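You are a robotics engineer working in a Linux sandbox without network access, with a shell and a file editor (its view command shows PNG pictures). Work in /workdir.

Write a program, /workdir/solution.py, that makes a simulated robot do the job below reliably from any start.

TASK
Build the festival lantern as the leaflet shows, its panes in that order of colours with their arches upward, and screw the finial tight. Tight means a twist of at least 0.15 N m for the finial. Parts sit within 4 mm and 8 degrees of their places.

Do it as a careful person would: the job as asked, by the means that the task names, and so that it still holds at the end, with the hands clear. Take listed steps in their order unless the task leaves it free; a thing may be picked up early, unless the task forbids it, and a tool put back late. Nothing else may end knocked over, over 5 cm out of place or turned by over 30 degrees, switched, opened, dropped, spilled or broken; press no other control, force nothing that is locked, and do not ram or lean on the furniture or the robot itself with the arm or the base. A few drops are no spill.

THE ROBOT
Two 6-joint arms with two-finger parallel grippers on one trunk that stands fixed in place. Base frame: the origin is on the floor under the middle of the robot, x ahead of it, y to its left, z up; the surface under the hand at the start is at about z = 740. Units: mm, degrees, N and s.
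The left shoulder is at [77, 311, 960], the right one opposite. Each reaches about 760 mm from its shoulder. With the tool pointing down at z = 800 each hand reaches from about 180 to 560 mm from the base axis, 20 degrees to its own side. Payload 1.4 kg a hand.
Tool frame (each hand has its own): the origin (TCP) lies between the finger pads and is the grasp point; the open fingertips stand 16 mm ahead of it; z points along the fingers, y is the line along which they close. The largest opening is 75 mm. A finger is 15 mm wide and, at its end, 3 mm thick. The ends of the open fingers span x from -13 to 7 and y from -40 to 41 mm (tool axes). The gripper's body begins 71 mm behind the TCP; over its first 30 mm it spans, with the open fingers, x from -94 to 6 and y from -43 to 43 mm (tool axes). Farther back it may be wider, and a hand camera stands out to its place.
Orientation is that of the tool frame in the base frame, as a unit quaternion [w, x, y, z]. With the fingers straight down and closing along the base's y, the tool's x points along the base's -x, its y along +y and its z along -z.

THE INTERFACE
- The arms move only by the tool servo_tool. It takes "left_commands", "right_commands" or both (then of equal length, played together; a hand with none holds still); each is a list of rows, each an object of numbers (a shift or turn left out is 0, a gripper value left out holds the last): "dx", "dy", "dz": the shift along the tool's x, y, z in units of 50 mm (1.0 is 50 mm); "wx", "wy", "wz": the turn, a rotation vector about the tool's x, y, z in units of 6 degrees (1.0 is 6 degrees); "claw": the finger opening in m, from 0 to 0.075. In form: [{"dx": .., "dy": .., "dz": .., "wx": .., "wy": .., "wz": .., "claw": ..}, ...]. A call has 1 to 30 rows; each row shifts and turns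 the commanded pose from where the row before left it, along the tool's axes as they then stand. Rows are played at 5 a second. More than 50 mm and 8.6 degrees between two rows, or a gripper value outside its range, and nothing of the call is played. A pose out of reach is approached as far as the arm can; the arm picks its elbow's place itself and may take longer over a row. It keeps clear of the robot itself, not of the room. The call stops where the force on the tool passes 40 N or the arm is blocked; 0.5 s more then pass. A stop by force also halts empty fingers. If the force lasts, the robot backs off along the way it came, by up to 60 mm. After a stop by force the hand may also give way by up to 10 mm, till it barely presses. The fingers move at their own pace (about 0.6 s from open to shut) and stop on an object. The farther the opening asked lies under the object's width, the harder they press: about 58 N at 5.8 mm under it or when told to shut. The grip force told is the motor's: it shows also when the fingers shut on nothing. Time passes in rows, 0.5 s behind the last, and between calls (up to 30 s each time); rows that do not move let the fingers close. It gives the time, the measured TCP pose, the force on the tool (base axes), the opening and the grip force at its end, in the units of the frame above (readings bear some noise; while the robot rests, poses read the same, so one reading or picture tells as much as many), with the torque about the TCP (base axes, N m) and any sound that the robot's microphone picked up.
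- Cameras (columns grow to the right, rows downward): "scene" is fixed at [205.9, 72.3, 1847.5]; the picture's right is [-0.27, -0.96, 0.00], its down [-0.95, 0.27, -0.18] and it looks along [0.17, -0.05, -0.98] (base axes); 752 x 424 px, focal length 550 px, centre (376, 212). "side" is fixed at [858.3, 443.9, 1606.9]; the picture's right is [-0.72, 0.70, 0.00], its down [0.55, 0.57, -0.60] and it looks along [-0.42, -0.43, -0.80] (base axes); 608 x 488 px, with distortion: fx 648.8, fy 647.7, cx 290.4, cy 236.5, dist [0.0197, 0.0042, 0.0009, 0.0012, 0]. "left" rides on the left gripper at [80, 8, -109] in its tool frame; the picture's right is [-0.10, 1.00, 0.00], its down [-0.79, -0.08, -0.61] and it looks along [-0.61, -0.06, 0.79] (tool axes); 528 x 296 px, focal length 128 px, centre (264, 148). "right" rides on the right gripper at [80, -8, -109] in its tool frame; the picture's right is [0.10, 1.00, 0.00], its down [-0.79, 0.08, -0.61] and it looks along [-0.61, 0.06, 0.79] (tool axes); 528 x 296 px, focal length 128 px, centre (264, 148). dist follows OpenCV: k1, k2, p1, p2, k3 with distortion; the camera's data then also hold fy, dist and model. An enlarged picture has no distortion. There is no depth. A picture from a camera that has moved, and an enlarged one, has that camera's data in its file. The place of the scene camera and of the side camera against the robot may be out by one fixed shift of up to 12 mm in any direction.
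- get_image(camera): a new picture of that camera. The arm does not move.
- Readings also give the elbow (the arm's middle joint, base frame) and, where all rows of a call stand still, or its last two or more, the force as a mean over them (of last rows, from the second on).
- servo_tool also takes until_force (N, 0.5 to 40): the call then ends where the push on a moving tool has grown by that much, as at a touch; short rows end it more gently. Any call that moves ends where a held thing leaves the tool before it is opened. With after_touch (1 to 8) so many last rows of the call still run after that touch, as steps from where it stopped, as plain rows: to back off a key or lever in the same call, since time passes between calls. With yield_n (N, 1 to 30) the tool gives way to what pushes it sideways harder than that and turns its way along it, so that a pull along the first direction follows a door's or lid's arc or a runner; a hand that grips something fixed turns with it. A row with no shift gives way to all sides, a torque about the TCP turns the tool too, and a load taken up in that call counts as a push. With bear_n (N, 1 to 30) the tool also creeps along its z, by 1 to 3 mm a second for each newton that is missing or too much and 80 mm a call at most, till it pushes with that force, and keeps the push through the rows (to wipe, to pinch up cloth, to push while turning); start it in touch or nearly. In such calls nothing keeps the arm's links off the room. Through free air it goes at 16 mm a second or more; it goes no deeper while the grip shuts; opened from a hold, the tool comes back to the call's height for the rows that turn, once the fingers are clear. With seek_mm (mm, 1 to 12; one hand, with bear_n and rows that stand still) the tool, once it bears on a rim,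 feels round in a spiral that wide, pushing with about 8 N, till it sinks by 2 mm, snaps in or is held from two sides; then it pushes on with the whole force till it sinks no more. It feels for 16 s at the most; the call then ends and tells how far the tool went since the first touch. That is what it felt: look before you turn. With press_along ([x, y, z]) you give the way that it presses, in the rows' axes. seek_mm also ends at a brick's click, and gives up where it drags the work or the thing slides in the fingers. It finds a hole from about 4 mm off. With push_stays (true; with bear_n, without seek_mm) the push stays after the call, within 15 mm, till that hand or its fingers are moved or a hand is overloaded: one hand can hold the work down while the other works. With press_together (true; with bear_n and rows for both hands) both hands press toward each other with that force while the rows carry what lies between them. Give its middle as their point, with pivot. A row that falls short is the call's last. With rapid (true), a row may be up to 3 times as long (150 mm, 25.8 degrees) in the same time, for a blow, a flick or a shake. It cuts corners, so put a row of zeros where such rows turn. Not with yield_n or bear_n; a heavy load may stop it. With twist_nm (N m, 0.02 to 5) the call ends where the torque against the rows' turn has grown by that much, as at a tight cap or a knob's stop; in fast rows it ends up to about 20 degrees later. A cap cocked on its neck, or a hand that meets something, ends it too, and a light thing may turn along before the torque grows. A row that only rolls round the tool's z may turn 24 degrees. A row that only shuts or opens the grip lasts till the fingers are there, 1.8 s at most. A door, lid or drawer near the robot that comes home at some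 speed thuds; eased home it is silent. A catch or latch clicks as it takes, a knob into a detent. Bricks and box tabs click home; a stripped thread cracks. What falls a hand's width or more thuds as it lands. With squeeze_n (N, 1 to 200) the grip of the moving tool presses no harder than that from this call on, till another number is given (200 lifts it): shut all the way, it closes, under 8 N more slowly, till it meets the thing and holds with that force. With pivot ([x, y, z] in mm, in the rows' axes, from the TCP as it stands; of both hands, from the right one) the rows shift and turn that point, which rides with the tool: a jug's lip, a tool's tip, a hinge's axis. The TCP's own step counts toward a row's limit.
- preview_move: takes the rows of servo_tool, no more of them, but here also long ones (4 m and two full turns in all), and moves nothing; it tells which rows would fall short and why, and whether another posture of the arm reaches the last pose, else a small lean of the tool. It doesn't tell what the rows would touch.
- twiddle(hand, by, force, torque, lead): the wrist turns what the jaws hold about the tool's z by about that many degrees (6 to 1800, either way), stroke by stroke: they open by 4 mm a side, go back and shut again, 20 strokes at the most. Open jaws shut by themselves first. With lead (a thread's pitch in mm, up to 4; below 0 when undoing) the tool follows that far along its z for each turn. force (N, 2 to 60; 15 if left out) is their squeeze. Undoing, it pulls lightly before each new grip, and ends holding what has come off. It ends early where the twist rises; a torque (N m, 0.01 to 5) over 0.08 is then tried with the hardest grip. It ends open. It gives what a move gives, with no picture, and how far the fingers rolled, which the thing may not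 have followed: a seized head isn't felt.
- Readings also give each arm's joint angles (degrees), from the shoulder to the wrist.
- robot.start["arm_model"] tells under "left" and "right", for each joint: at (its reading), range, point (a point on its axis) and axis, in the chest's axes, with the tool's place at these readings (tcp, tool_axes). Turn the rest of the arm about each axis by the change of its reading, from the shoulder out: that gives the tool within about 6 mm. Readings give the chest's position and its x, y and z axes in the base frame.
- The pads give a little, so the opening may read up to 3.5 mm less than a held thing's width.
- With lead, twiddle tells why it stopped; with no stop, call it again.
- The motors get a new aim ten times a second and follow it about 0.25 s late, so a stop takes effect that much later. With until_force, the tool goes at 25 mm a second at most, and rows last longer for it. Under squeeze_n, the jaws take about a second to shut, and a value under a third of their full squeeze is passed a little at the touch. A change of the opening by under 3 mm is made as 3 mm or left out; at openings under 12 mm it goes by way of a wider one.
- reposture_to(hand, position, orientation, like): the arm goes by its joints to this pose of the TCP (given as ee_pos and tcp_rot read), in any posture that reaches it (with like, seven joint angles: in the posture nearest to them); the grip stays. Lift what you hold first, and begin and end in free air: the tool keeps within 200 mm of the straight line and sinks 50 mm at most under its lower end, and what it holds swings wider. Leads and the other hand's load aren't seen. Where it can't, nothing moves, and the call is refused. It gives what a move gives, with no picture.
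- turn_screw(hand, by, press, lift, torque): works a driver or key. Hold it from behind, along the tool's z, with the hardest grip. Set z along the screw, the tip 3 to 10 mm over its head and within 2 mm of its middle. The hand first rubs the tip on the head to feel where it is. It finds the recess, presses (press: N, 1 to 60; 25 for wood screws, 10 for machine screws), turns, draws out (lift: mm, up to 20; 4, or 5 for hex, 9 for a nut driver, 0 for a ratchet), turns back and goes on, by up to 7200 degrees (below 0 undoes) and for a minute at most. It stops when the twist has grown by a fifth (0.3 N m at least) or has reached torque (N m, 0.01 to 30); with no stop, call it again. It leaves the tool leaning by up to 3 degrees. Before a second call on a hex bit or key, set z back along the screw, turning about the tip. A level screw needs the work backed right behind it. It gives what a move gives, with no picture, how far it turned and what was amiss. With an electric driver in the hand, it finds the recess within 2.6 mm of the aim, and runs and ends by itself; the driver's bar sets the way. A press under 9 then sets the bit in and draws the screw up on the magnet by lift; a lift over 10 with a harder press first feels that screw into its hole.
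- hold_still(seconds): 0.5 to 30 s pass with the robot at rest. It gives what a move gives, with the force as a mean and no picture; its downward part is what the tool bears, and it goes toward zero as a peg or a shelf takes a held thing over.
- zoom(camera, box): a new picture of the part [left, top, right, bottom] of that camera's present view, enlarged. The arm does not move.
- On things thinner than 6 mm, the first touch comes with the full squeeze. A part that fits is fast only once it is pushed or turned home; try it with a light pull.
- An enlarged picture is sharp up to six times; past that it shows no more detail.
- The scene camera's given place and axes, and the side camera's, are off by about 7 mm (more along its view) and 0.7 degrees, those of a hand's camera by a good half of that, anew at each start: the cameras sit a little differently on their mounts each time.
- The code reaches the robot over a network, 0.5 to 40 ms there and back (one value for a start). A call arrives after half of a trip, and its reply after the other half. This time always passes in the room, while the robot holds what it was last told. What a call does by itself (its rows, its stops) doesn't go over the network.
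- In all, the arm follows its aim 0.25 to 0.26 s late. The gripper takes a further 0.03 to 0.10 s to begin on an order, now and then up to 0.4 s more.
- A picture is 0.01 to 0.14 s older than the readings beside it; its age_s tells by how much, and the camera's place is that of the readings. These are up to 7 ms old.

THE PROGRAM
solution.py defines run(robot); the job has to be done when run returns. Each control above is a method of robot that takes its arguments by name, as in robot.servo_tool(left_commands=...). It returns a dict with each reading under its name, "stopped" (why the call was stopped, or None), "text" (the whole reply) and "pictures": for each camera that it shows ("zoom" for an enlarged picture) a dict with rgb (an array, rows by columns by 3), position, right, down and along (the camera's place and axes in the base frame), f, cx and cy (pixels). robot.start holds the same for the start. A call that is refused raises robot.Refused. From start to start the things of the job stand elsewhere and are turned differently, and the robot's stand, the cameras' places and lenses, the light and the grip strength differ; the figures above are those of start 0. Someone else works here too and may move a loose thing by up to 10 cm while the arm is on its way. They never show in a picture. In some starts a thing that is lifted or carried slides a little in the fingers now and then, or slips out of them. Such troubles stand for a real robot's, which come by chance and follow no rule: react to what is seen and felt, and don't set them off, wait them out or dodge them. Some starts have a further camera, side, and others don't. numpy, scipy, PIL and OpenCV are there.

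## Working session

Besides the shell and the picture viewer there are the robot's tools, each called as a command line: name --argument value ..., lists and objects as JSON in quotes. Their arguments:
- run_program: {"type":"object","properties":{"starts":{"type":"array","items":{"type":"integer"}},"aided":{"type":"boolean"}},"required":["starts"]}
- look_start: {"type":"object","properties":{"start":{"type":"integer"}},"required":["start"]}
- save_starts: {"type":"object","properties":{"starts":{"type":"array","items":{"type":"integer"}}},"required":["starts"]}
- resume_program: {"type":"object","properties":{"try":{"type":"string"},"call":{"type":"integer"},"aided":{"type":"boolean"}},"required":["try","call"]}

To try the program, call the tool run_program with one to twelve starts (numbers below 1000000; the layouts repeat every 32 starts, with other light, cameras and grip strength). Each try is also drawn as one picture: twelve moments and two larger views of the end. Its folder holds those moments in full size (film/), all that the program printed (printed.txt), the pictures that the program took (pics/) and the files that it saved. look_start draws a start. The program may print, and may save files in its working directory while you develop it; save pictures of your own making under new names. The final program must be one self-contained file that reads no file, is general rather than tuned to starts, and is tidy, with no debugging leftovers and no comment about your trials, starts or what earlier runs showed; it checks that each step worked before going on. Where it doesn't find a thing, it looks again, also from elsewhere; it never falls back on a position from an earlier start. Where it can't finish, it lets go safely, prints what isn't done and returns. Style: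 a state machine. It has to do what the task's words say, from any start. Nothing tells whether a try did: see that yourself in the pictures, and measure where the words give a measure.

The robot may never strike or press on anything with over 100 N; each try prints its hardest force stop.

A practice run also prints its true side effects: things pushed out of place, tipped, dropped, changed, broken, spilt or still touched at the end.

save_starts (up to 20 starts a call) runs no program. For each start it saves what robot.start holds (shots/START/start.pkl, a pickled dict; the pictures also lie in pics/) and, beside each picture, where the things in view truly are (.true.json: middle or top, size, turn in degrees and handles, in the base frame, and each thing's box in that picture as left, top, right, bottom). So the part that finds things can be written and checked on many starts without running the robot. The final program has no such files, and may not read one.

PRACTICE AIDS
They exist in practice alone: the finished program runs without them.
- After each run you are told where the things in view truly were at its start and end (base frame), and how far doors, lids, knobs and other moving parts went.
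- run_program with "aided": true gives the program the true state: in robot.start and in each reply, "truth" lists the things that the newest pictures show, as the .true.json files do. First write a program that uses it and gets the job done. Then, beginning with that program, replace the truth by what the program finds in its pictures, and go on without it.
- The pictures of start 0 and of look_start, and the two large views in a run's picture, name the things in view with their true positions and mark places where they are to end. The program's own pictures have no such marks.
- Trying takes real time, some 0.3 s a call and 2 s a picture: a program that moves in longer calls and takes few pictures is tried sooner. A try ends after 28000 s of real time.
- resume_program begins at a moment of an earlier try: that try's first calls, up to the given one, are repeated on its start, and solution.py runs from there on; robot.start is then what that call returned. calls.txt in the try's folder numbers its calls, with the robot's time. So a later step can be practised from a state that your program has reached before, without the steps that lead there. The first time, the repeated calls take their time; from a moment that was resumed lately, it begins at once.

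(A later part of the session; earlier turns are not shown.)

```bash
cd /workdir && sed -n 1,380p src/k_job.py
```

```text
# ---------------------------------------------------------------------------- the job

class State(enum.Enum):
    (SURVEY, CHOOSE, EXAMINE, PLAN, FETCH, CARRY, FIT, RELEASE, CHECK, THREAD, REACH, REGRIP, RUN_DOWN, TIGHTEN,
     RECOVER, SEARCH, FINISH, GIVE_UP, END) = range(19)


@dataclasses.dataclass(eq=False)
class Step:
    """What the leaflet asks for at one spot, and the part that sits there."""
    name: str
    spot: Spot
    part: Part = None


def leaflet(room, shoulder):
    """The steps in the leaflet's order. Among pillars and among panes, those farthest from a shoulder come first."""
    def far_first(steps):
        return sorted(steps, key=lambda step: -norm(step.spot.T[:2, 3] - shoulder[:2]))

    base, kit = room.base, {part.name: part for part in room.parts}
    pillars = [Step('pillar', Spot(pose(polar(SOCKET_RADIUS, angle, FLOOR_Z)), 12, 0.2, base)) for angle in range(30, 360, 60)]
    panes = [Step(PANE_COLOURS[angle // 60 % 3], Spot(spun(angle, polar(SLOT_RADIUS, angle, FLOOR_Z)), 12, 0.4, base,
                                                      [[15 * UP, polar(aside, angle, 19)] for aside in (18, -18)]))
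             for angle in range(0, 360, 60)]
    return [Step('holder', Spot(pose(FLOOR_Z * UP), 4.4, 0.5, base)),
            Step('candle', Spot(pose(8 * UP), 8, 0.5, kit['holder'])),
            *far_first(pillars), *far_first(panes),
            Step('ring', Spot(pose(106 * UP), 16, 1.5, base)),
            Step('dome', Spot(pose(5 * UP), 7, 1.2, kit['ring'])),
            Step('bead', Spot(pose(68 * UP), 22, 0.4, kit['dome'])),
            Step('finial', Spot(pose(88.6 * UP), 0, 0.3, kit['dome']))]


class Job:
    LOOSE = ('dome', 'ring', 'candle', 'holder', 'bead', 'finial')
    PATIENCE = 14   # how many setbacks one step may have
    SEATED = 82.5   # the finial's height on the dome when it is down on the bead
    TIGHT = 0.24    # N m: what the leaflet asks for, and a share for the joints' friction
    LIGHT_PUSH, FIRM_PUSH = 6.0, 22.0   # N: they keep the dome from turning along with the finial
    SEAT_PUSH = 3.5     # N: it keeps a pillar down in its socket while the fingers let go

    def __init__(self, robot):
        self.robot = robot
        self.arms = [Arm(robot, side) for side in ('left', 'right')]
        self.overhead = Eye(robot, 'scene')
        self.room = self.steps = self.step = self.part = None
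        self.arm = self.witness = None          # the arm that works, and the other one if it looks on
        self.take = self.put = self.asides = None
        self.doubtful, self.blanks = [], []     # parts that have to be looked for, and places where one was not found
        self.setbacks = self.misfits = 0
        self.hold = self.ends = None            # how the hand holds the finial, and how far it can swing round it
        self.angle, self.trim, self.heights, self.dragged = 0.0, np.zeros(3), [], False

    def run(self, state=State.SURVEY):
        last_resort = {State.GIVE_UP: State.FINISH, State.FINISH: State.END}
        while state is not State.END:
            if self.setbacks > self.PATIENCE and state not in last_resort:
                state = State.GIVE_UP
            try:
                state = getattr(self, state.name.lower())()
            except (Setback, self.robot.Refused, np.linalg.LinAlgError) as setback:
                print(f'Setback: {setback}')
                self.setbacks += 1
                state = last_resort.get(state, State.RECOVER)

    # looking

    def scene(self, *without):
        return self.room.scene(*without) + [body for arm in self.arms for body in (arm.tool, arm.eye.body)]

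    def onlookers(self, arm, point):
        """The arms whose cameras have a near view of a point: this one, and the other if it watches the lantern."""
        return [arm] + [self.witness] * (self.witness not in (None, arm) and norm(point[:2]) < 130)

    def observe(self, arm, focus, radius, parts=None, coarse=False, wobble=1.0):
        """Looks through the hands' cameras, and corrects the poses of the hands and of some parts."""
        parts, base = parts or {}, self.room.base
        doubt, scene, onlookers = arm.doubt(wobble), self.scene(), self.onlookers(arm, focus)
        marks = self.room.fixtures + [part for part in self.room.parts if part.steady and part not in parts]
        views = [arm.eye.look()] + [each.eye.zoom(focus, radius) for each in onlookers]
        pixels = math.sqrt(np.trace(doubt[:3, :3])) + 3 * math.sqrt(np.trace(doubt[3:, 3:]))
        Match(views[:1], scene, {arm.tool: doubt}, [each for each in (24, 16, 10, 6) if each < 3 * pixels] + [4], marks)
        if coarse:
            Match(views[1:], scene, parts, [20, 14, 9], list(parts), 4.0)
        if Match(views[:1], scene, {base: [1, 1, 0.01, 0.01, 0.01, 1]}, [4], [base]).support()[1] < 0.6:
            Match(views[:1], scene, {base: [15, 15, 0.01, 0.01, 0.01, 8]}, [24, 16, 10, 6, 4], [base])
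        free = {arm.tool: doubt, base: [0.5, 0.5, 0.01, 0.01, 0.01, 0.3], **parts}
        free.update({each.tool: [0.2, 0.2, 0.2, 0.04, 0.04, 0.04] for each in onlookers[1:]})
        match = Match(views, scene, free, [7, 5, 4], marks + list(parts))
        arm.learn(arm.tool.T, match.doubt(arm.tool))
        return views, match

    def calibrate(self, arm):
        """Finds where a hand's camera sits, from the fingertips, and gets a first idea of the arm's faults."""
        for place, tilt, swing in (((370, 200, 960), 25, 0), ((400, 130, 930), 35, 25), ((380, 200, 920), 15, -20)):
            self.travel(arm, self.posture(arm, place, tilt, swing), 50)
            if not arm.ready:
                self.observe(arm, arm.tool.T[:3, 3], 100)
                tips = Body('fingertips', arm.tool.solids[2::3], parent=arm.tool)
                view = arm.eye.zoom(carry(arm.tool.T, [-10, 0, 0]), 42)
                Match([view], self.scene(), {arm.eye.body: [3.5, 3.5, 3.5, 0.35, 0.35, 0.35]},
                      [24, 16, 10, 6, 4], [tips], 3.0)
                arm.forget()
                arm.ready = True
            self.observe(arm, np.zeros(3), 110)

    def sight(self, part, shift):
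        """Looks at a resting part that may be off by so much."""
        if part.steady:
            doubt = part.doubt((0.25, 0.25, 0.1), 0.6, about=np.zeros(3))
        elif part.perched:
            doubt = part.doubt((shift, shift, 0.4), 0.6, 1.5)
        else:
            doubt = part.doubt((shift, shift, 0.25), 0.15, 2 * shift)
        views, match = self.observe(self.arm, part.centre, part.radius + 22 + 3 * shift, {part: doubt}, shift >= 3)
        others = self.scene(part)
        if belied(part, views[1], others) if part.steady else not borne_out(part, match, views[1:], others):
            raise Setback(f'the {part.name} is not where it was')

    def watch(self, wobble=1.0):
        """Looks at the part in the hand, and at what it goes onto. Gives its shift from its seat."""
        arm, part, bearer, before = self.arm, self.part, self.put.spot.parent, self.part.T
        onlookers = self.onlookers(arm, part.centre)
        parts = {part: part.doubt_in_hand(1.2 * len(onlookers))}
        while isinstance(bearer, Part) and norm(part.world[:3, 3] - self.put.seat[:3, 3]) < 60:
            parts[bearer] = bearer.doubt((0.7, 0.7, 0.1), 0.1)
            bearer = bearer.parent
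        _, match = self.observe(arm, part.world[:3, 3], max(40, 0.8 * part.radius + 15), parts, wobble=wobble)
        if not arm.grips(self.put.grip.width):
            raise Setback(f'the {part.name} has left the fingers')
        faint = part.name == 'bead' or (self.put.grip.width < 10 and len(onlookers) == 1)   # white on white, or edge on
        if not faint and (match.support(part)[1] < 0.6 or part.slide_from(before) > 2):
            views = [each.eye.zoom(part.centre, part.radius + 25) for each in onlookers]
            if not find_in_hand(views, part, self.scene(part), before):
                raise Setback(f'the {part.name} is not to be seen in the hand')
            if part.slide_from(before) > 7:
                raise Setback(f'the {part.name} has slid in the fingers')
        return part.world[:3, 3] - self.put.seat[:3, 3]

    def lift(self):
        """How high the highest point of the held part's foot is over its seat."""
        height = self.watch(2)[2]
        return height + self.part.half_width * norm(np.cross(self.part.world[:3, 2], self.put.seat[:3, 2]))

    def take_stock(self, view):
        """Notes the parts that a view does not show where they ought to be, as far as a hand can still get at them."""
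        roofed = any(step.part for step in self.steps if step.name == 'ring')
        for part in self.room.parts:
            covered = (roofed and part.parent) or any(other.parent is part for other in self.room.parts)
            if not covered and part not in self.doubtful and belied(part, view, self.scene(part)):
                self.doubtful.append(part)

    def overview(self):
        """Enlarged pictures of the table from above, with the arms out of the way."""
        for arm in self.arms:
            self.park(arm)
        self.overhead.look()
        middles = (-40, 230), (-40, -60), (-40, -350), (190, -350), (190, 150), (-40, -560)
        return [self.overhead.zoom((x, y, 20), 215) for x, y in middles]

    def vantages(self):
        """Further sets of pictures of the table, from the hands' cameras in one place after another."""
        for arm, place in itertools.product(self.arms[::-1], ((430, 130, 1020), (450, 400, 1000), (300, 150, 1020))):
            self.employ(arm)
            self.travel(arm, self.posture(arm, place, 15), 75)
            self.observe(arm, np.zeros(3), 110, wobble=3)
            x, y, _ = arm.eye.body.world[:3, 3]
            yield [arm.eye.zoom((x + ahead, y + aside, 0), 130) for ahead in (20, 220) for aside in (-110, 110)]

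    def locate(self, part, overview):
        """Searches the whole table for a part."""
        ruled_out = [a for a, b in itertools.combinations(self.blanks, 2) if norm(a - b) < 15]
        for views in itertools.chain([overview], self.vantages()):
            if find_part(views, part, self.scene(part), ruled_out):
                return
        self.blanks = []
        raise Setback(f'the {part.name} is not to be seen')

    # moving

    def posture(self, arm, place, tilt, swing=0):
        """The joint angles for a place in the robot's frame (on the arm's own side), with the hand tilted outward."""
        place = np.multiply(place, [1, arm.outward, 1])
        rotation = turn([0, 0, heading(place - arm.linkage.root) - swing * arm.outward]) @ DOWN @ turn([0, -tilt, 0])
        return arm.linkage.solve(pose(place, rotation)) + arm.faults[:6]

    def partner(self, arm):
        return self.arms[arm is self.arms[0]]

    def travel(self, arm, joints, gap=None):
        way = route(self.room, arm, joints, arm.gap if gap is None else max(gap, arm.gap))
        if arm is self.arm and self.witness and arm.distance(way, self.witness) < ELBOW_ROOM:
            self.park(self.witness)
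        arm.follow(way, gap)

    def park(self, arm):
        joints = self.posture(arm, (190, 500, 1000), 0)
        if arm is self.witness:
            self.witness = None
        if np.abs(joints - arm.joints).max() > 6:
            self.travel(arm, joints)

    def employ(self, arm):
        """Makes an arm the one that works."""
        for each in self.arms:
            if not each.ready:
                self.park(self.partner(each))
                self.calibrate(each)
        if arm is not self.arm:
            self.park(self.partner(arm))
            self.arm, self.witness = arm, None

    def post_witness(self):
        """Brings the other hand's camera to where it sees the work from the side."""
        other = self.partner(self.arm)
        joints = None if self.witness else lookout(self.room, other, self.arm)
        if joints is not None:
            self.travel(other, joints, 75)
            for wobble in (3, 1):
                self.observe(other, np.zeros(3), 110, wobble=wobble)
            self.witness = other

    def bring(self, shift, free=True, push=0.0):
        """Moves the held part to a shift from its seat. The hand turns only where that is worth it."""
        arm, goal = self.arm, shifted(self.put.seat, shift)
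        if not free or apart(goal, self.part.world)[1] < 0.8:
            arm.glide(shifted(arm.tool.T, (goal - self.part.world)[:3, 3]), 4, free, push)
        else:
            arm.glide(goal @ inverse(self.part.T), 4, free, push)

    def steer(self, shift, within):
        """Brings the held part to a shift from its seat, and corrects it by sight."""
        for _ in range(7):
            self.bring(shift)
            off = self.watch(2) - shift
            if norm(off[:2]) < within and abs(off[2]) < 2:
                break

    def restance(self, stance, spot, grip=None):
        stance = Planner(self.room, self.arms, self.part, True).stance(stance.arm, grip or stance.grip, spot)
        if not stance:
            raise Setback(f'the hand has no room for the {self.part.name}')
        return stance

    def source(self, part):
        """The spot that a part is taken from."""
        spot = self.step.spot
        if norm(part.world[:3, 3] - spot.world[:3, 3]) < spot.mouth + 5:
            return Spot(part.world, spot.mouth, ways=spot.ways if spot.slot else None)
        standing = part.name in PANE_COLOURS + ('pillar',) and part.world[2, 2] > 0.9
        return Spot(part.world, 12 * standing, swivels=part.name == 'pillar' and abs(part.world[2, 2]) < 0.5)

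    def holding(self):
        """The grip as it truly is."""
        return dataclasses.replace(self.put.grip, T=inverse(self.part.T))

    def book(self, spot):
        """Notes that the part sits at a spot."""
        part = self.part
        part.T = spot.nearest(part)
        doubt = part.doubt((spot.play, spot.play, 0.1), 0.15, 1, np.zeros(3))
        views, _ = self.observe(self.arm, part.centre, part.radius + 20, {part: doubt})
        part.steady, part.known, part.perched = True, True, False
        part.attach(spot.parent)
        for step in self.steps:
            if step.spot is spot:
                step.part = part
        self.take_stock(views[0])

    def unbook(self, part):
        """Notes that it is no longer sure where a part is."""
        part.attach(None)
        part.steady = part.known = False
        for step in self.steps:
            if step.part is part:
                step.part = None

    def open_spots(self, part):
        """The spots in the lantern and the stands that would take a part."""
        return [step.spot for step in self.steps if step.name == part.name and not step.part] + free_stands(self.room, part)

    # the states

    def survey(self):
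        eye, seen = self.overhead, self.overhead.body.T
        eye.body.T = inverse(find_board(eye.look(), 749)) @ seen
        self.settle_board(seen)
        views = self.overview()
        Match([eye.wide], self.room.scene(), {eye.body: [25, 25, 25, 1.5, 1.5, 1.5]}, [14, 8, 5])
        Match(views, self.room.scene(), {eye.body: [10, 10, 10, 0.6, 0.6, 0.6]}, [6, 4])
        self.settle_board(seen)
        for T in PANE_STANDS:
            panes = [Part(colour, T, True) for colour in PANE_COLOURS]
            self.room.parts.append(max(panes, key=lambda pane: evidence(views[:1], pane, self.room.fixtures)[0]))
        loose = [Part(name) for name in self.LOOSE]
        for part in loose:
            if find_part(views, part, self.scene()):
                self.room.parts.append(part)
        for part in loose:
            if part not in self.room.parts:
                self.locate(part, [])
                self.room.parts.append(part)
        self.steps = leaflet(self.room, carry(self.arms[0].foot, self.arms[0].linkage.root))
        return State.CHOOSE

    def settle_board(self, seen):
        board = seen @ inverse(self.overhead.body.T)
        board = spun(heading(board[:3, 0]), board[:3, 3])
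        self.room = Room(board, find_leaflet(self.overhead.wide))
        self.room.parts = [Part('pillar', T, True) for T in PILLAR_STANDS]
        for arm in self.arms:
            arm.board = board
            arm.locate()

    def choose(self):
        if self.doubtful:
            self.part = self.doubtful.pop(0)
            return State.EXAMINE
        step = next((step for step in self.steps if step.part is None), None)
        if step is not self.step:
            self.step, self.part, self.take, self.misfits = step, None, None, 0
            self.asides, self.room.mishaps = itertools.cycle((0, 0, 1.2, -1.2, 2.2, -2.2)), []
            self.setbacks = max(0, self.setbacks - 5)
        return State.PLAN if step else State.FINISH

    def examine(self):
        """Works out from two sides how the part lies."""
        part, views = self.part, []
        self.unbook(part)
        place = part.centre
        arms = sorted(self.arms, key=lambda arm: norm(carry(arm.foot, arm.linkage.root) - place) - 70 * (arm is self.arm))
        arm, posts = max(((arm, viewpoints(self.room, arm, part)) for arm in arms), key=lambda pair: len(pair[1]))
        self.employ(arm)
        for joints in sorted(posts, key=lambda joints: np.abs(joints - arm.joints).max()):
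            self.travel(arm, joints)
            views.append(self.observe(arm, place, part.radius + 32, wobble=2)[0][1].kept())
        spots = [spot for spot in self.open_spots(part) if norm(carry(spot.world, part.middle) - place) < 45]
        if not (views and find_near(views, part, self.room.scene(part), [spot.world for spot in spots])):
            self.blanks.append(place)
            self.setbacks += 1
            return State.SEARCH
        part.known, self.blanks = True, []
        for spot in spots:
            if spot.holds(part) and part.name != 'finial':
                self.book(spot)
        return State.CHOOSE

    def plan(self):
        goal = self.step.spot
        if self.arm and self.arm.load:
            held = dataclasses.replace(self.put, grip=self.holding(), cost=0.0)
            _, _, put = Planner(self.room, self.arms, self.part, True).next_move([held], goal, self.misfits < 2)
            if not put:
                raise Setback(f'the {self.part.name} cannot be put anywhere as it is held')
            self.put = put
            return State.CARRY
        used = [step.part for step in self.steps]
        parts = sorted((part for part in self.room.parts if part.name == self.step.name and part not in used),
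                       key=lambda part: part.known + part.steady * (1000 + part.T[0, 3] + 0.1 * part.T[1, 3]))
        if not parts[0].known:
            self.part = parts[0]
            return State.EXAMINE
        best = (np.inf, None, None)
        for k, part in enumerate(part for part in parts if part.known):
            if best[1] and (k > 1 or not self.part.steady):
                break
            for part.T in part.guises():
                planner = Planner(self.room, self.arms, part)
                move = planner.next_move(planner.holds(self.source(part)), goal)
                if move[0] < best[0] - 1:
                    best, self.part, guise = move, part, part.T
        if not best[1]:
            self.part = parts[0]
            raise Setback(f'no hand can bring the {self.step.name} to its place')
        _, self.take, self.put = best
        self.part.T, self.misfits = guise, 0
        return State.FETCH
```

```bash
cd /workdir && sed -n 381,700p src/k_job.py; cat devlog.py
```

```text
    def fetch(self):
        arm, part, grip = self.take.arm, self.part, self.take.grip
        self.employ(arm)
        near = arm.joints_for(shifted(self.take.tool, self.take.back))
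        above = raised(arm, near, 40)
        self.travel(arm, near if above is None else above, self.take.opening)
        self.sight(part, 5 if part.steady else 3)
        take = self.take = self.restance(self.take, self.source(part))
        self.travel(arm, arm.joints_for(shifted(take.tool, take.back)))
        hold = take.offset @ grip.T
        self.sight(part, 1.5)
        for _ in range(6):
            arm.glide(part.world @ hold)
            self.sight(part, 1)
            off = to_step(inverse(part.world @ hold) @ arm.tool.T)
            if abs(off[1]) < 0.8 and norm(off[:3]) < (1.1 if grip.edgewise else 1.8):
                break
        if grip.scrape:
            arm.glide(shifted(part.world @ hold, -2.5 * UP), 4, False)
        arm.shut(grip.squeeze)
        if not arm.grips(grip.width):
            arm.open(take.opening)
            arm.glide(shifted(arm.tool.T, take.back))
            raise Setback(f'the fingers have missed the {part.name}')
        part.T = part.T @ take.offset
        part.attach(arm.tool)
        part.T = part.pinched(part.T, inverse(grip.T))
        arm.load, part.steady, part.perched, part.known = part, False, False, False
        start = arm.tool.T
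        for shift in take.way:
            arm.glide(shifted(start, shift), 5, shift is take.way[-1])
        self.watch()
        return State.CARRY

    def carry(self):
        put = self.put = self.restance(self.put, self.put.spot, self.holding())
        self.travel(self.arm, self.arm.joints_for(shifted(put.tool, put.way[-1])))
        if put.spot.parent:
            self.post_witness()
        self.watch()
        return State.FIT

    def fit(self):
        put = self.put
        mouth = put.spot.mouth - put.short
        trial = max(mouth - 4, 0)
        if put.spot.slot:
            self.steer(put.way[-1], 1.0)
        for _ in range(6):
            aside = next(self.asides) if mouth else 0
            sight = unit((self.part.world - self.arm.eye.body.world)[:3, 3] * [1, 1, 0])
            self.steer(put.way[0] + aside * sight, 0.9 if put.spot.parent or mouth else 3)
            if not mouth:
                break
            self.bring(trial * UP + aside * sight, False)
            if self.lift() < (trial + mouth) / 2 + 0.4:
                break
        else:
            self.misfits += 1
            raise Setback(f'the {self.part.name} does not go in')
        if self.part.name == 'pillar' and mouth:
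            self.bring(-0.7 * UP, False, self.SEAT_PUSH)
        elif not put.short:
            self.bring(-1.8 * UP * (put.seat[2, 3] < 50), False)
        if mouth and not put.short and self.lift() > 2.8:
            self.misfits += 1
            raise Setback(f'the {self.part.name} does not go home')
        return State.RELEASE

    def straighten(self):
        """Stands a seated pillar upright, for one that is let go leaning rocks and may jump from its socket."""
        arm, part, seat = self.arm, self.part, self.put.seat[:3, 3]
        for _ in range(5):
            held = carry(part.world, 70 * UP)
            part.attach(None)
            part.T = pose(seat, swing_onto(part.T[:3, 2], held - seat) @ part.T[:3, :3])
            self.observe(arm, part.centre, part.radius + 10, {part: part.doubt((0.25, 0.25, 0.15), 2, 0.1, np.zeros(3))}, wobble=2)
            axis, rotation = part.T[:3, 2], part.T[:3, :3]
            part.attach(arm.tool)
            if angle_between(axis, UP) < 0.8:
                break
            arm.glide(pose(seat - 0.7 * UP, swing_onto(axis, UP) @ rotation) @ inverse(part.T), 4, False, self.SEAT_PUSH)

    def sway(self):
        """How far the roof stands off the middle of the base."""
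        ring = next(part for part in self.room.parts if part.name == 'ring')
        return (ring.world - self.room.base.world)[:3, 3] * [1, 1, 0]

    def unsway(self):
        """Moves the hand till it no longer holds the roof aside, which makes the pillars lean."""
        for _ in range(5):
            if norm(self.sway()) < 1.8:
                break
            self.arm.glide(shifted(self.arm.tool.T, -self.sway()), 4, False)
            self.watch(2)

    def release(self):
        arm, part, put = self.arm, self.part, self.put
        if part.name == 'finial' and put.spot is self.step.spot:
            return State.THREAD
        if part.name == 'pillar' and put.spot.mouth:
            self.straighten()
        if put.seat[2, 3] > 50:
            self.unsway()
        arm.load = None
        part.attach(None)
        part.T = put.spot.nearest(part)
        arm.open(put.opening)
        arm.glide(shifted(arm.tool.T, put.back), 8)
        return State.CHECK

    def check(self):
        part, spot = self.part, self.put.spot
        self.setbacks += 0.5 * (spot is not self.step.spot)
        if not spot.mouth:
            return State.EXAMINE
        views, match = self.observe(self.arm, part.centre, part.radius + 20, {part: part.doubt((1, 1, 2), 4)}, wobble=3)
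        if not (borne_out(part, match, views[1:], self.scene(part)) and spot.holds(part)):
            part.T = spot.world
            raise Setback(f'the {part.name} does not sit in its place')
        self.book(spot)
        return State.CHOOSE

    def stroke(self, angles, push=0.0, free=False):
        """Swings the hand through these angles about the lantern's axis, ending with this push."""
        centre = self.room.base.world[:3, 3] * [1, 1, 0] + self.part.world[2, 3] * UP + self.trim
        way = self.arm.joints_for(np.array([spun(angle, centre) @ self.hold for angle in angles]))
        self.arm.follow(list(way), free=free, push=push)
        self.angle = angles[-1]

    def swing(self, goal, push=0.0, free=False):
        self.stroke(np.linspace(self.angle, goal, math.ceil(abs(goal - self.angle) / 6 + 0.01) + 1)[1:], push, free)

    def watch_roof(self):
        """Looks at the finial on its stud, and at how the roof is swayed and twisted. Tells whether the finial shows."""
        finial = self.part
        dome, ring = finial.parent, finial.parent.parent
        finial.T = pose(finial.T[2, 3] * UP)
        parts = {finial: finial.doubt((0.3, 0.3, 0.8), 0.5), dome: dome.doubt((0.4, 0.4, 0.1), 0.1),
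                 ring: ring.doubt((1.2, 1.2, 0.1), 0.1, 2.5)}
        return self.observe(self.arm, finial.world[:3, 3] - 15 * UP, 60, parts, wobble=2)[1].shows(finial)

    def centre_roof(self):
        """Looks, and trims the hand's way so that it does not hold the roof aside."""
        self.watch_roof()
        self.trim = self.trim - 0.6 * self.sway()

    def twist(self):
        """How far the roof is turned against the base."""
        return wrap(heading(self.part.parent.parent.T[:3, 0]), 60)

    def ease(self):
        """Lets the roof come back to the middle and square, takes the push off and opens the fingers."""
        for _ in range(6):
            if self.twist() > -2.5:
                break
            self.swing(self.angle + min(5, -self.twist()), self.arm.push)
            self.centre_roof()
        self.trim = np.zeros(3)
        for _ in range(4):
            self.stroke([self.angle] * math.ceil(self.arm.push / 3 + 1))
            self.centre_roof()
            if norm(self.sway()) < 2.2:
                break
        self.arm.open(STROKE_OPENING)
        self.trim = np.zeros(3)

    def thread(self):
        """Starts the thread, in the grip that has brought the finial."""
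        arm, part, dome = self.arm, self.part, self.put.spot.parent
        self.park(self.partner(arm))
        self.hold = pose(rotation=swing_onto(part.world[:3, 2], UP) @ part.world[:3, :3]) @ inverse(part.T)
        self.angle, self.trim = 0.0, (dome.world - self.room.base.world)[:3, 3] * [1, 1, 0]
        low, high = swing_range(self.room, arm, self.put.seat[:3, 3], self.hold, self.LIGHT_PUSH)
        self.stroke([0, 0], self.LIGHT_PUSH / 2)
        self.swing(np.clip(low + 60, 0, high), self.LIGHT_PUSH / 2)
        self.swing(low, self.LIGHT_PUSH)
        self.stroke([low] * 2)
        if norm(self.watch(2)[:2]) > 2 or angle_between(part.world[:3, 2], UP) > 8:
            self.swing(high)
            raise Setback('the finial has not caught the thread')
        self.unsway()
        arm.load, self.heights, self.dragged = None, [], False
        part.attach(dome)
        arm.open(STROKE_OPENING)
        return State.REACH

    def reach(self):
        """Brings the hand that has the longest stroke to the finial."""
        self.step_back()
        arms = [self.arm, self.partner(self.arm)]
        arm, self.hold, *self.ends = best_strokes(self.room, arms, self.part.world[:3, 3], self.FIRM_PUSH)
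        self.employ(arm)
        self.angle, self.trim = 0.0, np.zeros(3)
        T = pose(self.part.world[:3, 3]) @ self.hold
        self.travel(arm, arm.joints_for(shifted(T, 36 * unit(0.5 * UP - T[:3, 2]))), STROKE_OPENING)
        self.observe(arm, self.part.centre, 60, wobble=3)
        if not self.watch_roof():
            self.part.attach(None)
            raise Setback('the finial is not on its stud')
        arm.glide(pose(self.part.world[:3, 3]) @ self.hold)
        return State.REGRIP

    def step_back(self):
        """Takes the open hand away from the finial."""
        T = self.arm.tool.T
        if norm(T[:3, 3] - self.part.centre) < 30:
            self.arm.glide(shifted(T, 32 * unit(0.5 * UP - T[:3, 2])))

    def regrip(self):
        arm, part = self.arm, self.part
        if len(self.heights) > 50:
            return State.GIVE_UP
        self.swing(self.ends[1], free=True)
        for _ in range(4):
            if not self.watch_roof():
                raise Setback('the finial is not to be seen')
            goal = spun(self.angle, part.world[:3, 3]) @ self.hold
            if apart(arm.tool.T, goal)[0] < 1.8:
                break
            arm.glide(goal)
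        self.heights.append(part.T[2, 3])
        down = self.dragged and np.mean(self.heights[-2:]) < self.SEATED + 1.5
        stalled = len(self.heights) > 7 and np.mean(self.heights[-7:-4]) - np.mean(self.heights[-3:]) < 0.4
        arm.shut(45 if down or stalled else 25)
        if not arm.grips(self.put.grip.width):
            raise Setback('the fingers have missed the finial')
        return State.TIGHTEN if down or stalled else State.RUN_DOWN

    def run_down(self):
        self.stroke([self.angle] * 2, self.LIGHT_PUSH)
        self.swing(self.ends[0], self.LIGHT_PUSH)
        self.centre_roof()
        self.dragged = self.twist() < -2
        self.ease()
        return State.REGRIP

    def tighten(self):
        arm, torques = self.arm, [0.0]
        for push in np.linspace(0, self.FIRM_PUSH, 4)[1:]:
            self.stroke([self.angle] * 3, push)
            self.centre_roof()
        while self.angle > self.ends[0] and min(torques[-2:]) < self.TIGHT:
            self.swing(max(self.angle - (12 if torques[-1] < 0.15 else 6), self.ends[0]), self.FIRM_PUSH)
            self.centre_roof()
            torques.append(arm.twist_about(self.part.world[:3, 3]) * (self.twist() < -1.5))
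        self.ease()
        if min(torques[-2:]) < self.TIGHT:
            return State.REGRIP
        print(f'The finial is tight: {np.mean(torques[-2:]):.2f} N m.')
        self.step_back()
        self.step.part = self.part
        return State.CHOOSE

    def recover(self):
        arm, part = self.arm, self.part
        if not self.steps:
            return State.SURVEY
        if not arm or not part:
            return State.CHOOSE
        self.room.mishaps.append(arm.tool.T)
        if part.name == 'finial' and part.rides_on(self.room.base):
            arm.follow([arm.joints] * 4, free=False)
            arm.open(STROKE_OPENING)
            return State.REACH
        if arm.load and not arm.grips(self.put.grip.width):
            arm.load = None
            part.attach(None)
            self.robot.hold_still(seconds=2)
            seats = [each.seat for each in (self.put, self.take) if norm((part.T - each.seat)[:2, 3]) < 12]
            part.T = seats[0] if seats else part.resting(part.centre, part.T[:3, :3])
            return State.EXAMINE if seats else State.SEARCH
        if arm.load:
            off = part.world[:3, 3] - self.put.seat[:3, 3]
            if norm(off[:2]) < 10 and off[2] < self.put.way[-1][2]:
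                start = shifted(arm.tool.T, -off[2] * UP)
                for shift in self.put.way:
                    arm.glide(shifted(start, shift), 5, False)
            return State.PLAN
        return State.EXAMINE

    def search(self):
        """Looks for the part all over the table."""
        self.locate(self.part, self.overview())
        return State.EXAMINE

    def give_up(self):
        """Sets down what the hand holds."""
        arm = self.arm
        if arm and arm.load:
            planner = Planner(self.room, self.arms, self.part)
            put = next(filter(None, (planner.stance(arm, self.holding(), rest) for rest in planner.rests())), None)
            if put:
                self.travel(arm, arm.joints_for(shifted(put.tool, put.way[-1])))
            arm.play([shifted(arm.aim, -10 * k * UP) for k in range(1, 30)], until_force=6)
            arm.load = None
            self.part.attach(None)
        if arm:
            arm.open(min(arm.gap + 14, 75))
            arm.glide(shifted(arm.tool.T, 30 * unit(UP - arm.tool.T[:3, 2])))
        return State.FINISH

    def finish(self):
        missing = [step.name for step in self.steps if step.part is None] if self.steps else ['the whole lantern']
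        print('Not done: ' + ', '.join(missing) if missing else 'The lantern is built.')
        for arm in self.arms:
            self.park(arm)
        return State.END


def run(robot):
    Job(robot).run()


# ---- development logging
import time as _time, pickle as _pickle, traceback as _tb, os as _os
import builtins as _bi; _print = _bi.print
np.set_printoptions(precision=2, suppress=True, linewidth=220)
_LOG = open('log.txt', 'w'); _N = [0, 0.0, 0]; _TRUTH = [None]; _JOB = [None]; _OBS = []
def log(*a):
    print(f'[{_N[0]:4d} {_N[1]:6.1f}]', *a, file=_LOG, flush=True)
class _Robot:
    def __init__(s, r): s.r = r; s.start = r.start; s.Refused = r.Refused
    def __getattr__(s, n):
        def f(**k):
            r = getattr(s.r, n)(**k); _N[0] += 1; _N[1] = r.get('time_s', _N[1])
            if r.get('truth'): _TRUTH[0] = r['truth']
            if r.get('stopped'): log('   STOPPED', r['stopped'])
            t = r.get('text', '')
            for l in t.split('\n'):
                if any(w in l.lower() for w in ('sound', 'click', 'thud', 'crack', 'heard', 'micro')): log('   TEXT', l[:200])
            if n == 'servo_tool' and set(k) - {'left_commands', 'right_commands', 'squeeze_n'} or n in ('twiddle',): log('   REPLY', [l[:200] for l in t.split('\n') if not l.startswith(('left_', 'right_', 'chest', 'time_s'))])
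            return r
        return f
def _overlay(view, scene, match):
    im = view.rgb[:, :, ::-1].copy()
    for e in match.edges:
        if e.view is view:
            for p, w, m in zip(view.project(carry(e.body.world, e.local)), e.weight, e.misses()):
                q = np.round(p).astype(int)
                if 0 <= q[0] < im.shape[1] and 0 <= q[1] < im.shape[0]: im[q[1], q[0]] = (0, 255, 0) if w > .3 and abs(m) < 1.5 else (0, 0, 255)
    return im
def _pdesc(p):
    T = p.world; s = f'{p.name} {T[:3, 3]} ax{np.degrees(T[:2, 2])}'
    if p.parent: s += f' inhand {to_step(p.T @ _JOB[0].take.grip.T)}' if False else ''
    t = _TRUTH[0]
    if t and _JOB[0].O is not None:
        t = t['things'] if isinstance(t, dict) else t
        c = carry(T, (p.skin.min(0) + p.skin.max(0)) / 2); k = 'pane' if p.name in PANE_COLOURS else p.name
        t = [x for x in t if k in x['name'].split()[-1]]
        if t:
            x = min(t, key=lambda x: norm(x['centre'] - _JOB[0].O - c)); s += f' | est-true {c - (x["centre"] - _JOB[0].O)} tilt {x["tilt"]}'
    return s
_observe = Job.observe
def _obs(self, arm, focus, radius, parts=None, *a, **k):
    T0 = arm.tool.T.copy(); P0 = {p: p.T.copy() for p in parts or {}}; t = _time.process_time()
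    views, m = _observe(self, arm, focus, radius, parts, *a, **k); _N[2] += 1
    log(f' obs{_N[2]} {arm.side[0]} tcp {arm.tool.T[:3, 3]} d {to_step(inverse(T0) @ arm.tool.T)} sup {m.support()[0]:.0f}/{m.support()[1]:.2f} {_time.process_time() - t:.1f}s')
    for p in P0: log(f'      {_pdesc(p)} moved {to_step(inverse(P0[p]) @ p.T)} sup {m.support(p)[0]:.0f}/{m.support(p)[1]:.2f}')
    cv2.imwrite(f'o{_N[2]:03d}.jpg', np.hstack([_overlay(v, None, m) for v in views]), [1, 90, cv2.IMWRITE_JPEG_SAMPLING_FACTOR, cv2.IMWRITE_JPEG_SAMPLING_FACTOR_444])
    _OBS.append(dict(n=_N[2], call=_N[0], side=arm.side, tool=arm.tool.T, read=arm.read, gap=arm.gap, mount=arm.eye.body.T, bal=views[0].balance, free=[self.room.parts.index(p) for p in P0 if p in self.room.parts],
                     parts=[(p.name, p.world, p.steady, p.parent is not None) for p in self.room.parts], cams=[(v.f, v.centre) for v in views], truth=_TRUTH[0]))
    return views, m
Job.observe = _obs
_play = Arm.play
def _pl(self, readings, claw=None, **o):
    r = _play(self, readings, claw, **o); e = self.foot[:3, :3] @ (self.read[:3, 3] - readings[-1][:3, 3])
    log(f'   play {self.side[0]} n{len(readings)} claw {claw} {o or ""} tcp {self.tool.T[:3, 3]} err {e} {apart(self.read, readings[-1])[1]:.2f} F {self.force} M {self.torque} gap {self.gap}')
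    return r
Arm.play = _pl
def _sdesc(s):
    if s is None: return 'None'
    T = s.tool; q = s.arm.joints_for(T); return f'{s.arm.side[0]} at {s.seat[:3, 3].round()} tilt{angle_between(T[:3, 2], -UP):.0f} w{s.grip.width} c{s.cost:.1f} q{q.round()}'
_wr = Job.watch_roof
def _wroof(self):
    r = _wr(self); t = _TRUTH[0]; a = self.arm; s = ''
    if t:
        t = t['things'] if isinstance(t, dict) else t; d = {x['name'].split()[-1]: x for x in t}
        s = ' '.join(f"{k[0]} {(np.array(d[k]['centre']) - self.O)[:2]} y{d[k]['yaw']:.0f}" for k in ('dome', 'ring') if k in d)
    fz, mz = a.force[2], a.twist_about(self.part.world[:3, 3])
    log(f'ROOF a{self.angle:.0f} h{self.part.T[2, 3]:.1f} sway {self.sway()[:2].round(1)} tw {self.twist():.1f} push {a.push:.0f} Fz {fz:.1f} Mz {mz:.2f} raw {a.torque[2]:.2f} trim {self.trim[:2].round(1)} hand{to_step(inverse(spun(self.angle, self.part.world[:3, 3]) @ self.hold) @ a.tool.T).round(0)}', s)
    return r
Job.watch_roof = _wroof
_fp = find_part
def find_part(views, part, others, *a, **k):
    t = _time.process_time(); r = _fp(views, part, others, *a, **k); log('   FIND', r, _pdesc(part), f'{_time.process_time() - t:.0f}s', 'near' if k else '')
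    return r
import io as _io, zlib as _zlib, base64 as _b64
View.__getstate__ = lambda s: {k: v for k, v in s.__dict__.items() if k not in ('rgb', 'smooth')}
Part.__getstate__ = lambda s: {k: v for k, v in s.__dict__.items() if k not in ('skin', 'solids')}
def _pset(s, d): Part.__init__(s, d['name']); s.__dict__.update(d)
Part.__setstate__ = _pset
class _P(_pickle.Pickler):
    def persistent_id(s, o):
        if isinstance(o, _Robot): return 'ROBOT'
        if isinstance(o, type) and globals().get(o.__name__) is o: return o.__name__
def _save(job, f, name):
    b = _io.BytesIO(); _P(b).dump((job, name, _N[:])); open(f, 'wb').write(_zlib.compress(b.getvalue()))
def _load(data, robot):
    u = type('U', (_pickle.Unpickler,), dict(persistent_load=lambda s, p: robot if p == 'ROBOT' else globals()[p]))(_io.BytesIO(_zlib.decompress(data)))
    return u.load()
def _wrap(name):
    f = getattr(Job, name)
    def g(self, *a):
        log('STATE', name, self.step.name if self.step else '', *a)
        if name in ('choose', 'thread', 'reach', 'tighten', 'recover', 'fit', 'fetch', 'inspect') and self.steps: _save(self, f'ck{_N[0]:04d}_{name}.pkl', name)
        try: r = f(self, *a)
        except Setback as e: log('SETBACK', name, e); raise
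        if name == 'survey': log(self.arms[0].board[:3, 3], [(p.name, p.T[:3, 3].round().tolist()) for p in self.room.parts[6:]])
        if name == 'plan' and r is State.FETCH: log('   take', _sdesc(self.take), '| put', _sdesc(self.put))
        return r
    setattr(Job, name, g)
for _n in [s.name.lower() for s in State] + ['recover']:
    if hasattr(Job, _n): _wrap(_n)
def run(robot):
    if '_CK' in globals() and robot.start.get('time_s', 0) > 1:
        job, name, n = _load(_b64.b64decode(_CK), _Robot(robot)); _JOB[0] = job; _N[:] = n; first = State[name.upper()]
        job.room.__dict__.setdefault('mishaps', []); job.__dict__.setdefault('dragged', False)
        job.room.fixtures[0].solids = fixtures()[0].solids; job.steps[-1].spot.T = leaflet(job.room, np.zeros(3))[-1].spot.T
        for a in job.arms:
            a.eye.body.solids = CAMERA_SOLIDS; a.__dict__.setdefault('push', 0.0); a.__dict__.setdefault('rub', 2.0)
            st = a.stopped; a.note(robot.start) if a.side + '_ee_pos' in robot.start else None
            if apart(a.aim, a.read)[0] > 12: a.aim = a.read; job.witness = None; log('DIVERGED', a.side)
    else:
        job = _JOB[0] = Job(_Robot(robot)); job.O = None; t = robot.start.get('truth'); first = State.SURVEY
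        if t:
            t = t['things'] if isinstance(t, dict) else t
            p = np.array([x['centre'] for x in t if 'pillar' in x['name']]); job.O = np.array([p[:, 0].min() + 100, p[:, 1].max() - 200, 749])
    try: experiment(job) if 'experiment' in globals() else job.run(first)
    except Exception: log(_tb.format_exc()); print(_tb.format_exc()[-300:])
    log('END cpu', _time.process_time()); _pickle.dump(_OBS, open('obs.pkl', 'wb'))
def print(*a, **k):
    if 'file' in k: return _print(*a, **k)
    log('PRINT', *a)
    if not str(a[0]).startswith('Setback'): _print(*a)
```

```bash
cd /workdir && cat t_plan.py t_drop.py && cat dev.py | head -80
```

```text
from dev import *
class Fake:
    def __init__(s,n): s.start=pickle.load(open(f'/workdir/shots/{n}/start.pkl','rb'))
def world(o,loose=(),leaf=None):
    r=Fake(0); arms=[Arm(r,s) for s in('left','right')]; B=pose([*o,749])
    for a in arms: a.board=B; a.locate()
    room=Room(B,spun(0,(200,0,-9)) if leaf is None else leaf); room.parts=[Part('pillar',T.copy()) for T in PILLAR_STANDS]+[Part(c,T.copy()) for c,T in zip(['pink','blue','blue','green','green','pink'],PANE_STANDS)]+[Part(n,T) for n,T in loose]
    return room,arms
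def desc(s,pl):
    T=s.tool; q=s.arm.joints_for(T); q2=q; c=pl.room.clearance(s.arm,q2,[Bulk.of_hand(round(s.opening)),Bulk.of_hand(round(s.grip.width))],pl.obstacles)
    return f'{s.arm.side[0]} t{angle_between(T[:3,2],-UP):.0f} c{s.cost:.1f} m{s.arm.margin(q2):.0f} clr{c[0]:.1f},{c[1]:.1f}'
FIRST=int(os.environ.get("FIRST",8)); LAST=int(os.environ.get("LAST",99))
def one(a):
    o,loose,leaf=a; room,arms=world(o,loose,leaf); out=[f'== {o}']; done=[]
    for k,step in enumerate(leaflet(room,carry(arms[0].foot,arms[0].linkage.root))):
        t=time.time(); name,goal=step.name,step.spot
        ps=sorted([p for p in room.parts if p.name==name and p not in done],key=lambda p:p.T[0,3]+.1*p.T[1,3])[:2]; p=ps[0]
        for leg in range(3 if LAST>=k>=FIRST else 0):
            opts=[]
            for p in ps:
                pl=Planner(room,arms,p); opts.append((*pl.next_move(pl.holds(Spot(p.T,12 if name in PANE_COLOURS+('pillar',) else 0)),goal),p,pl))
            cost,take,put,p,pl=min(opts,key=lambda x:x[0]); ps=[p]
            if not take: out.append(f'{name} {goal.world[:2,3]} NONE {p.T[:3,3]} {p.T[:3,2]}'); break
            arm=take.arm; rr=''
            try:
                arm.joints=arm.joints_for(shifted(take.tool,take.way[-1])); arm.load=p; p.parent=arm.tool; p.T=inverse(take.grip.T)
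                rr=len(route(room,arm,arm.joints_for(shifted(put.tool,put.way[-1])),take.grip.width))
            except Setback as e: rr='NO ROUTE'
            arm.load=None; p.parent=None; p.T=put.seat; arm.joints=arm.joints_for(shifted(put.tool,put.way[-1])); w=arms[arm is arms[0]]; j=lookout(room,w,arm); rr=f'{rr} look '+('NONE' if j is None else str(carry(w.pose_at(j),w.eye.body.T[:3,3])[:2].round()))
            out.append(f'{name} {put.seat[:2,3].round()} {cost:.1f} w{take.grip.width} g{carry(take.grip.T,PADS[:3,3]).round()} | {desc(take,pl)} | {desc(put,pl)} rows {rr} {time.time()-t:.0f}s'+('' if put.spot is goal else ' REST'))
            if put.spot is goal: break
        p.T=goal.world; p.attach(goal.parent); done.append(p)
    return '\n'.join(out)
if __name__=='__main__':
    from multiprocessing import Pool
    S=pickle.load(open('s006.pkl','rb'))
    print('\n'.join(Pool(2).map(one,[(ORIGIN[n%32],S[n][2],S[n][3]) for n in map(int,sys.argv[1:])])))
from dev import *
from t_plan import world,desc
S=pickle.load(open('s006.pkl','rb')); KIND=sys.argv[1]
def source(part): return Spot(part.world,0,swivels=part.name=='pillar')
def one(seed):
    rng=np.random.default_rng(seed); n=[32,33,34,35,38,39,40,41][seed%8]; o=ORIGIN[n%32]
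    room,arms=world(o,[x for x in S[n][2]],S[n][3]); steps=leaflet(room,carry(arms[0].foot,arms[0].linkage.root)); k=rng.integers(6)+(2 if KIND=='pillar' else 8); done=[]
    for st in steps[:k+1]:
        p=sorted([p for p in room.parts if p.name==st.name and p not in done],key=lambda p:p.T[0,3]+.1*p.T[1,3])[0]; src=p.T[:3,3].copy(); p.T=st.spot.world; p.attach(st.spot.parent); done.append(p)
    p.attach(None); goal=st.spot; obs=room.obstacles(p)
    while 1:
        c=src+(goal.world[:3,3]-src)*rng.uniform(0,.7)+rng.normal(0,60 if KIND=='pillar' else 35,3); p.T=p.resting(c,turn([0,0,rng.uniform(0,360)])@LYING); sk=carry(p.T,p.skin[::3])
        if ground(sk).max()<10 and np.linalg.norm(sk[:,None]-obs[np.abs(obs-p.centre).max(1)<75],axis=2).min(initial=9)>2 and c[0]>-215: break
    c=p.centre; t=time.time(); out=f'{seed} o{o} k{k} c{c[:2].round()} h{heading(p.T[:3,2]):.0f}:'; res='NONE'
    for leg in range(4):
        pl=Planner(room,arms,p); hs=pl.holds(source(p) if abs(p.T[2,2])<.5 else Spot(p.T,12)); cost,take,put=pl.next_move(hs,goal)
        if not take: out+=f' holds {len(hs)}'; break
        out+=f' | {cost:.0f} {take.arm.side[0]} w{take.grip.width} op{take.opening:.0f} t{angle_between(take.tool[:3,2],-UP):.0f} -> {"GOAL" if put.spot is goal else "stand" if put.spot.mouth else "rest"}'; p.T=put.seat
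        if put.spot.mouth: res='OK'; break
    return res+' '+out+f' {time.time()-t:.0f}s'
if __name__=='__main__':
    from multiprocessing import Pool
    R=Pool(2).map(one,range(int(sys.argv[2]),int(sys.argv[3])),1); print('\n'.join(R)); print(sum(r[:2]=='OK' for r in R),len(R))
import os, pickle, json, glob, sys, time
_src=''.join(open(f).read() for f in sorted(glob.glob('/workdir/src/*.py')))
open('/tmp/core.py','w').write(_src)
exec(compile(_src,'/tmp/core.py','exec'))
np.set_printoptions(precision=2, suppress=True, linewidth=200)
ORIGIN={0:(465,-30),1:(465,20),2:(465,-80),3:(565,70),4:(465,-30),5:(465,20),6:(515,20),7:(515,-80),8:(465,-80),9:(415,-30),10:(465,-30),11:(515,20)}
def origin(n): return np.array([*ORIGIN[n%32],749.])
def q2R(q): return Rotation.from_quat([q[1],q[2],q[3],q[0]]).as_matrix()
def loadpic(f):
    c=json.load(open(f[:-4]+'.json')); c['rgb']=cv2.imread(f)[:,:,::-1].copy(); return c
def cam_pose(c):
    u,_,v=np.linalg.svd(np.array([c['right'],c['down'],c['along']],float).T); return pose(c['position'],u@v)
def overlay(view,scene,scale=2,match=None,spacing=3,only=None):
    im=cv2.resize(view.rgb[:,:,::-1],None,fx=scale,fy=scale,interpolation=cv2.INTER_CUBIC)
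    eye=view.camera.world[:3,3]
    for b in only or scene:
        if not b.solids: continue
        loc,d=view.outline(b,spacing); P=carry(b.world,loc); px=view.project(P); i=np.flatnonzero(view.inside(px))
        if not len(i): continue
        al=unit(view.project(P[i]+.01*d[i]@b.world[:3,:3].T)-px[i]); n=al[:,::-1]*[1,-1]
        dep,_,_=view.cast(scene,np.r_[px[i]-.004*n,px[i]+.004*n]); ok=np.abs(dep.reshape(2,-1).min(0)-np.linalg.norm(P[i]-eye,axis=1))<1.2
        for p in px[i][ok]:
            q=np.round((p+.5)*scale-.5).astype(int); im[q[1]:q[1]+1,q[0]:q[0]+1]=(0,255,0)
    if match:
        for e in match.edges:
            if e.view is view:
                for p,w,m in zip(e.found,e.weight,e.misses()):
                    if w>.3 and abs(m)>1.5: cv2.circle(im,tuple(np.round((p+.5)*scale-.5).astype(int)),1,(0,0,255),-1)
    return im
def sheet(ims,nc,out):
    H=max(i.shape[0] for i in ims); W=max(i.shape[1] for i in ims)
    ims=[cv2.copyMakeBorder(i,0,H-i.shape[0],0,W-i.shape[1],0) for i in ims]
    while len(ims)%nc: ims.append(ims[0]*0)
    cv2.imwrite(out,np.vstack([np.hstack(ims[i:i+nc]) for i in range(0,len(ims),nc)]))
def stocked():
    s=fixtures()+[Body('pillar',SOLIDS['pillar'],T.copy()) for T in PILLAR_STANDS]
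    return s+[Body(c,SOLIDS[c],T.copy()) for c,T in zip(['pink','blue','blue','green','green','pink'],PANE_STANDS)]
def wide_of(run,o):
    "the wide picture that belongs to an observation record"
    best=None
    for f in glob.glob(f'/workdir/runs/{run}/pics/*_{o["side"]}.json'):
        d=norm(np.array(json.load(open(f))['position'])-carry(o['read'],[80,8 if o['side']=='left' else -8,-109]))
        if best is None or d<best[0]: best=(d,f[:-5]+'.png')
    return View(loadpic(best[1]),Body('c',T=o['tool']@o['mount']),o['bal'])
@functools.cache
def picmap(run):
    calls=[int(l.split()[0]) for l in open(f'/workdir/runs/{run}/calls.txt') if l.split()[3] in('zoom','get_image')]
    fs=sorted((f for f in glob.glob(f'/workdir/runs/{run}/pics/*.png') if not os.path.basename(f).startswith('000')),key=lambda f:int(os.path.basename(f).split('_')[0]))
    return dict(zip(calls,fs))
def rebuild(run,O,k):
    "views, scene and parts of observation k"
    o=O[k]; n=len(o['cams']); d=f'/workdir/runs/{run}/pics/'; tools=[]
    def hand(o):
        t=Body('hand',hand_solids(round(o['gap'])),o['tool'].copy()); c=Body('cam',CAMERA_SOLIDS,o['mount'].copy(),t); tools.extend([t,c]); return c
    c=hand(o); vs=[]
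    for j in range(n):
        f=picmap(run)[o['call']-n+1+j]
        if j==2: w=[p for p in O[:k] if p['side']!=o['side']][-1]; vs.append(View(loadpic(f),hand(w),w['bal']))
        else: vs.append(View(loadpic(f),c,o['bal']))
    parts=[Part(n,T.copy(),s) for n,T,s,_ in o['parts']]; F=fixtures()
    if 'base' in o: F[2].T=o['base']
    return vs,F+parts+tools,parts
def true_of(o,n,name):
    t=o['truth']; t=t['things'] if isinstance(t,dict) else t
    return [dict(x,c=np.array(x['centre'])-origin(n)) for x in t if name in x['name'].split()[-1]]
```

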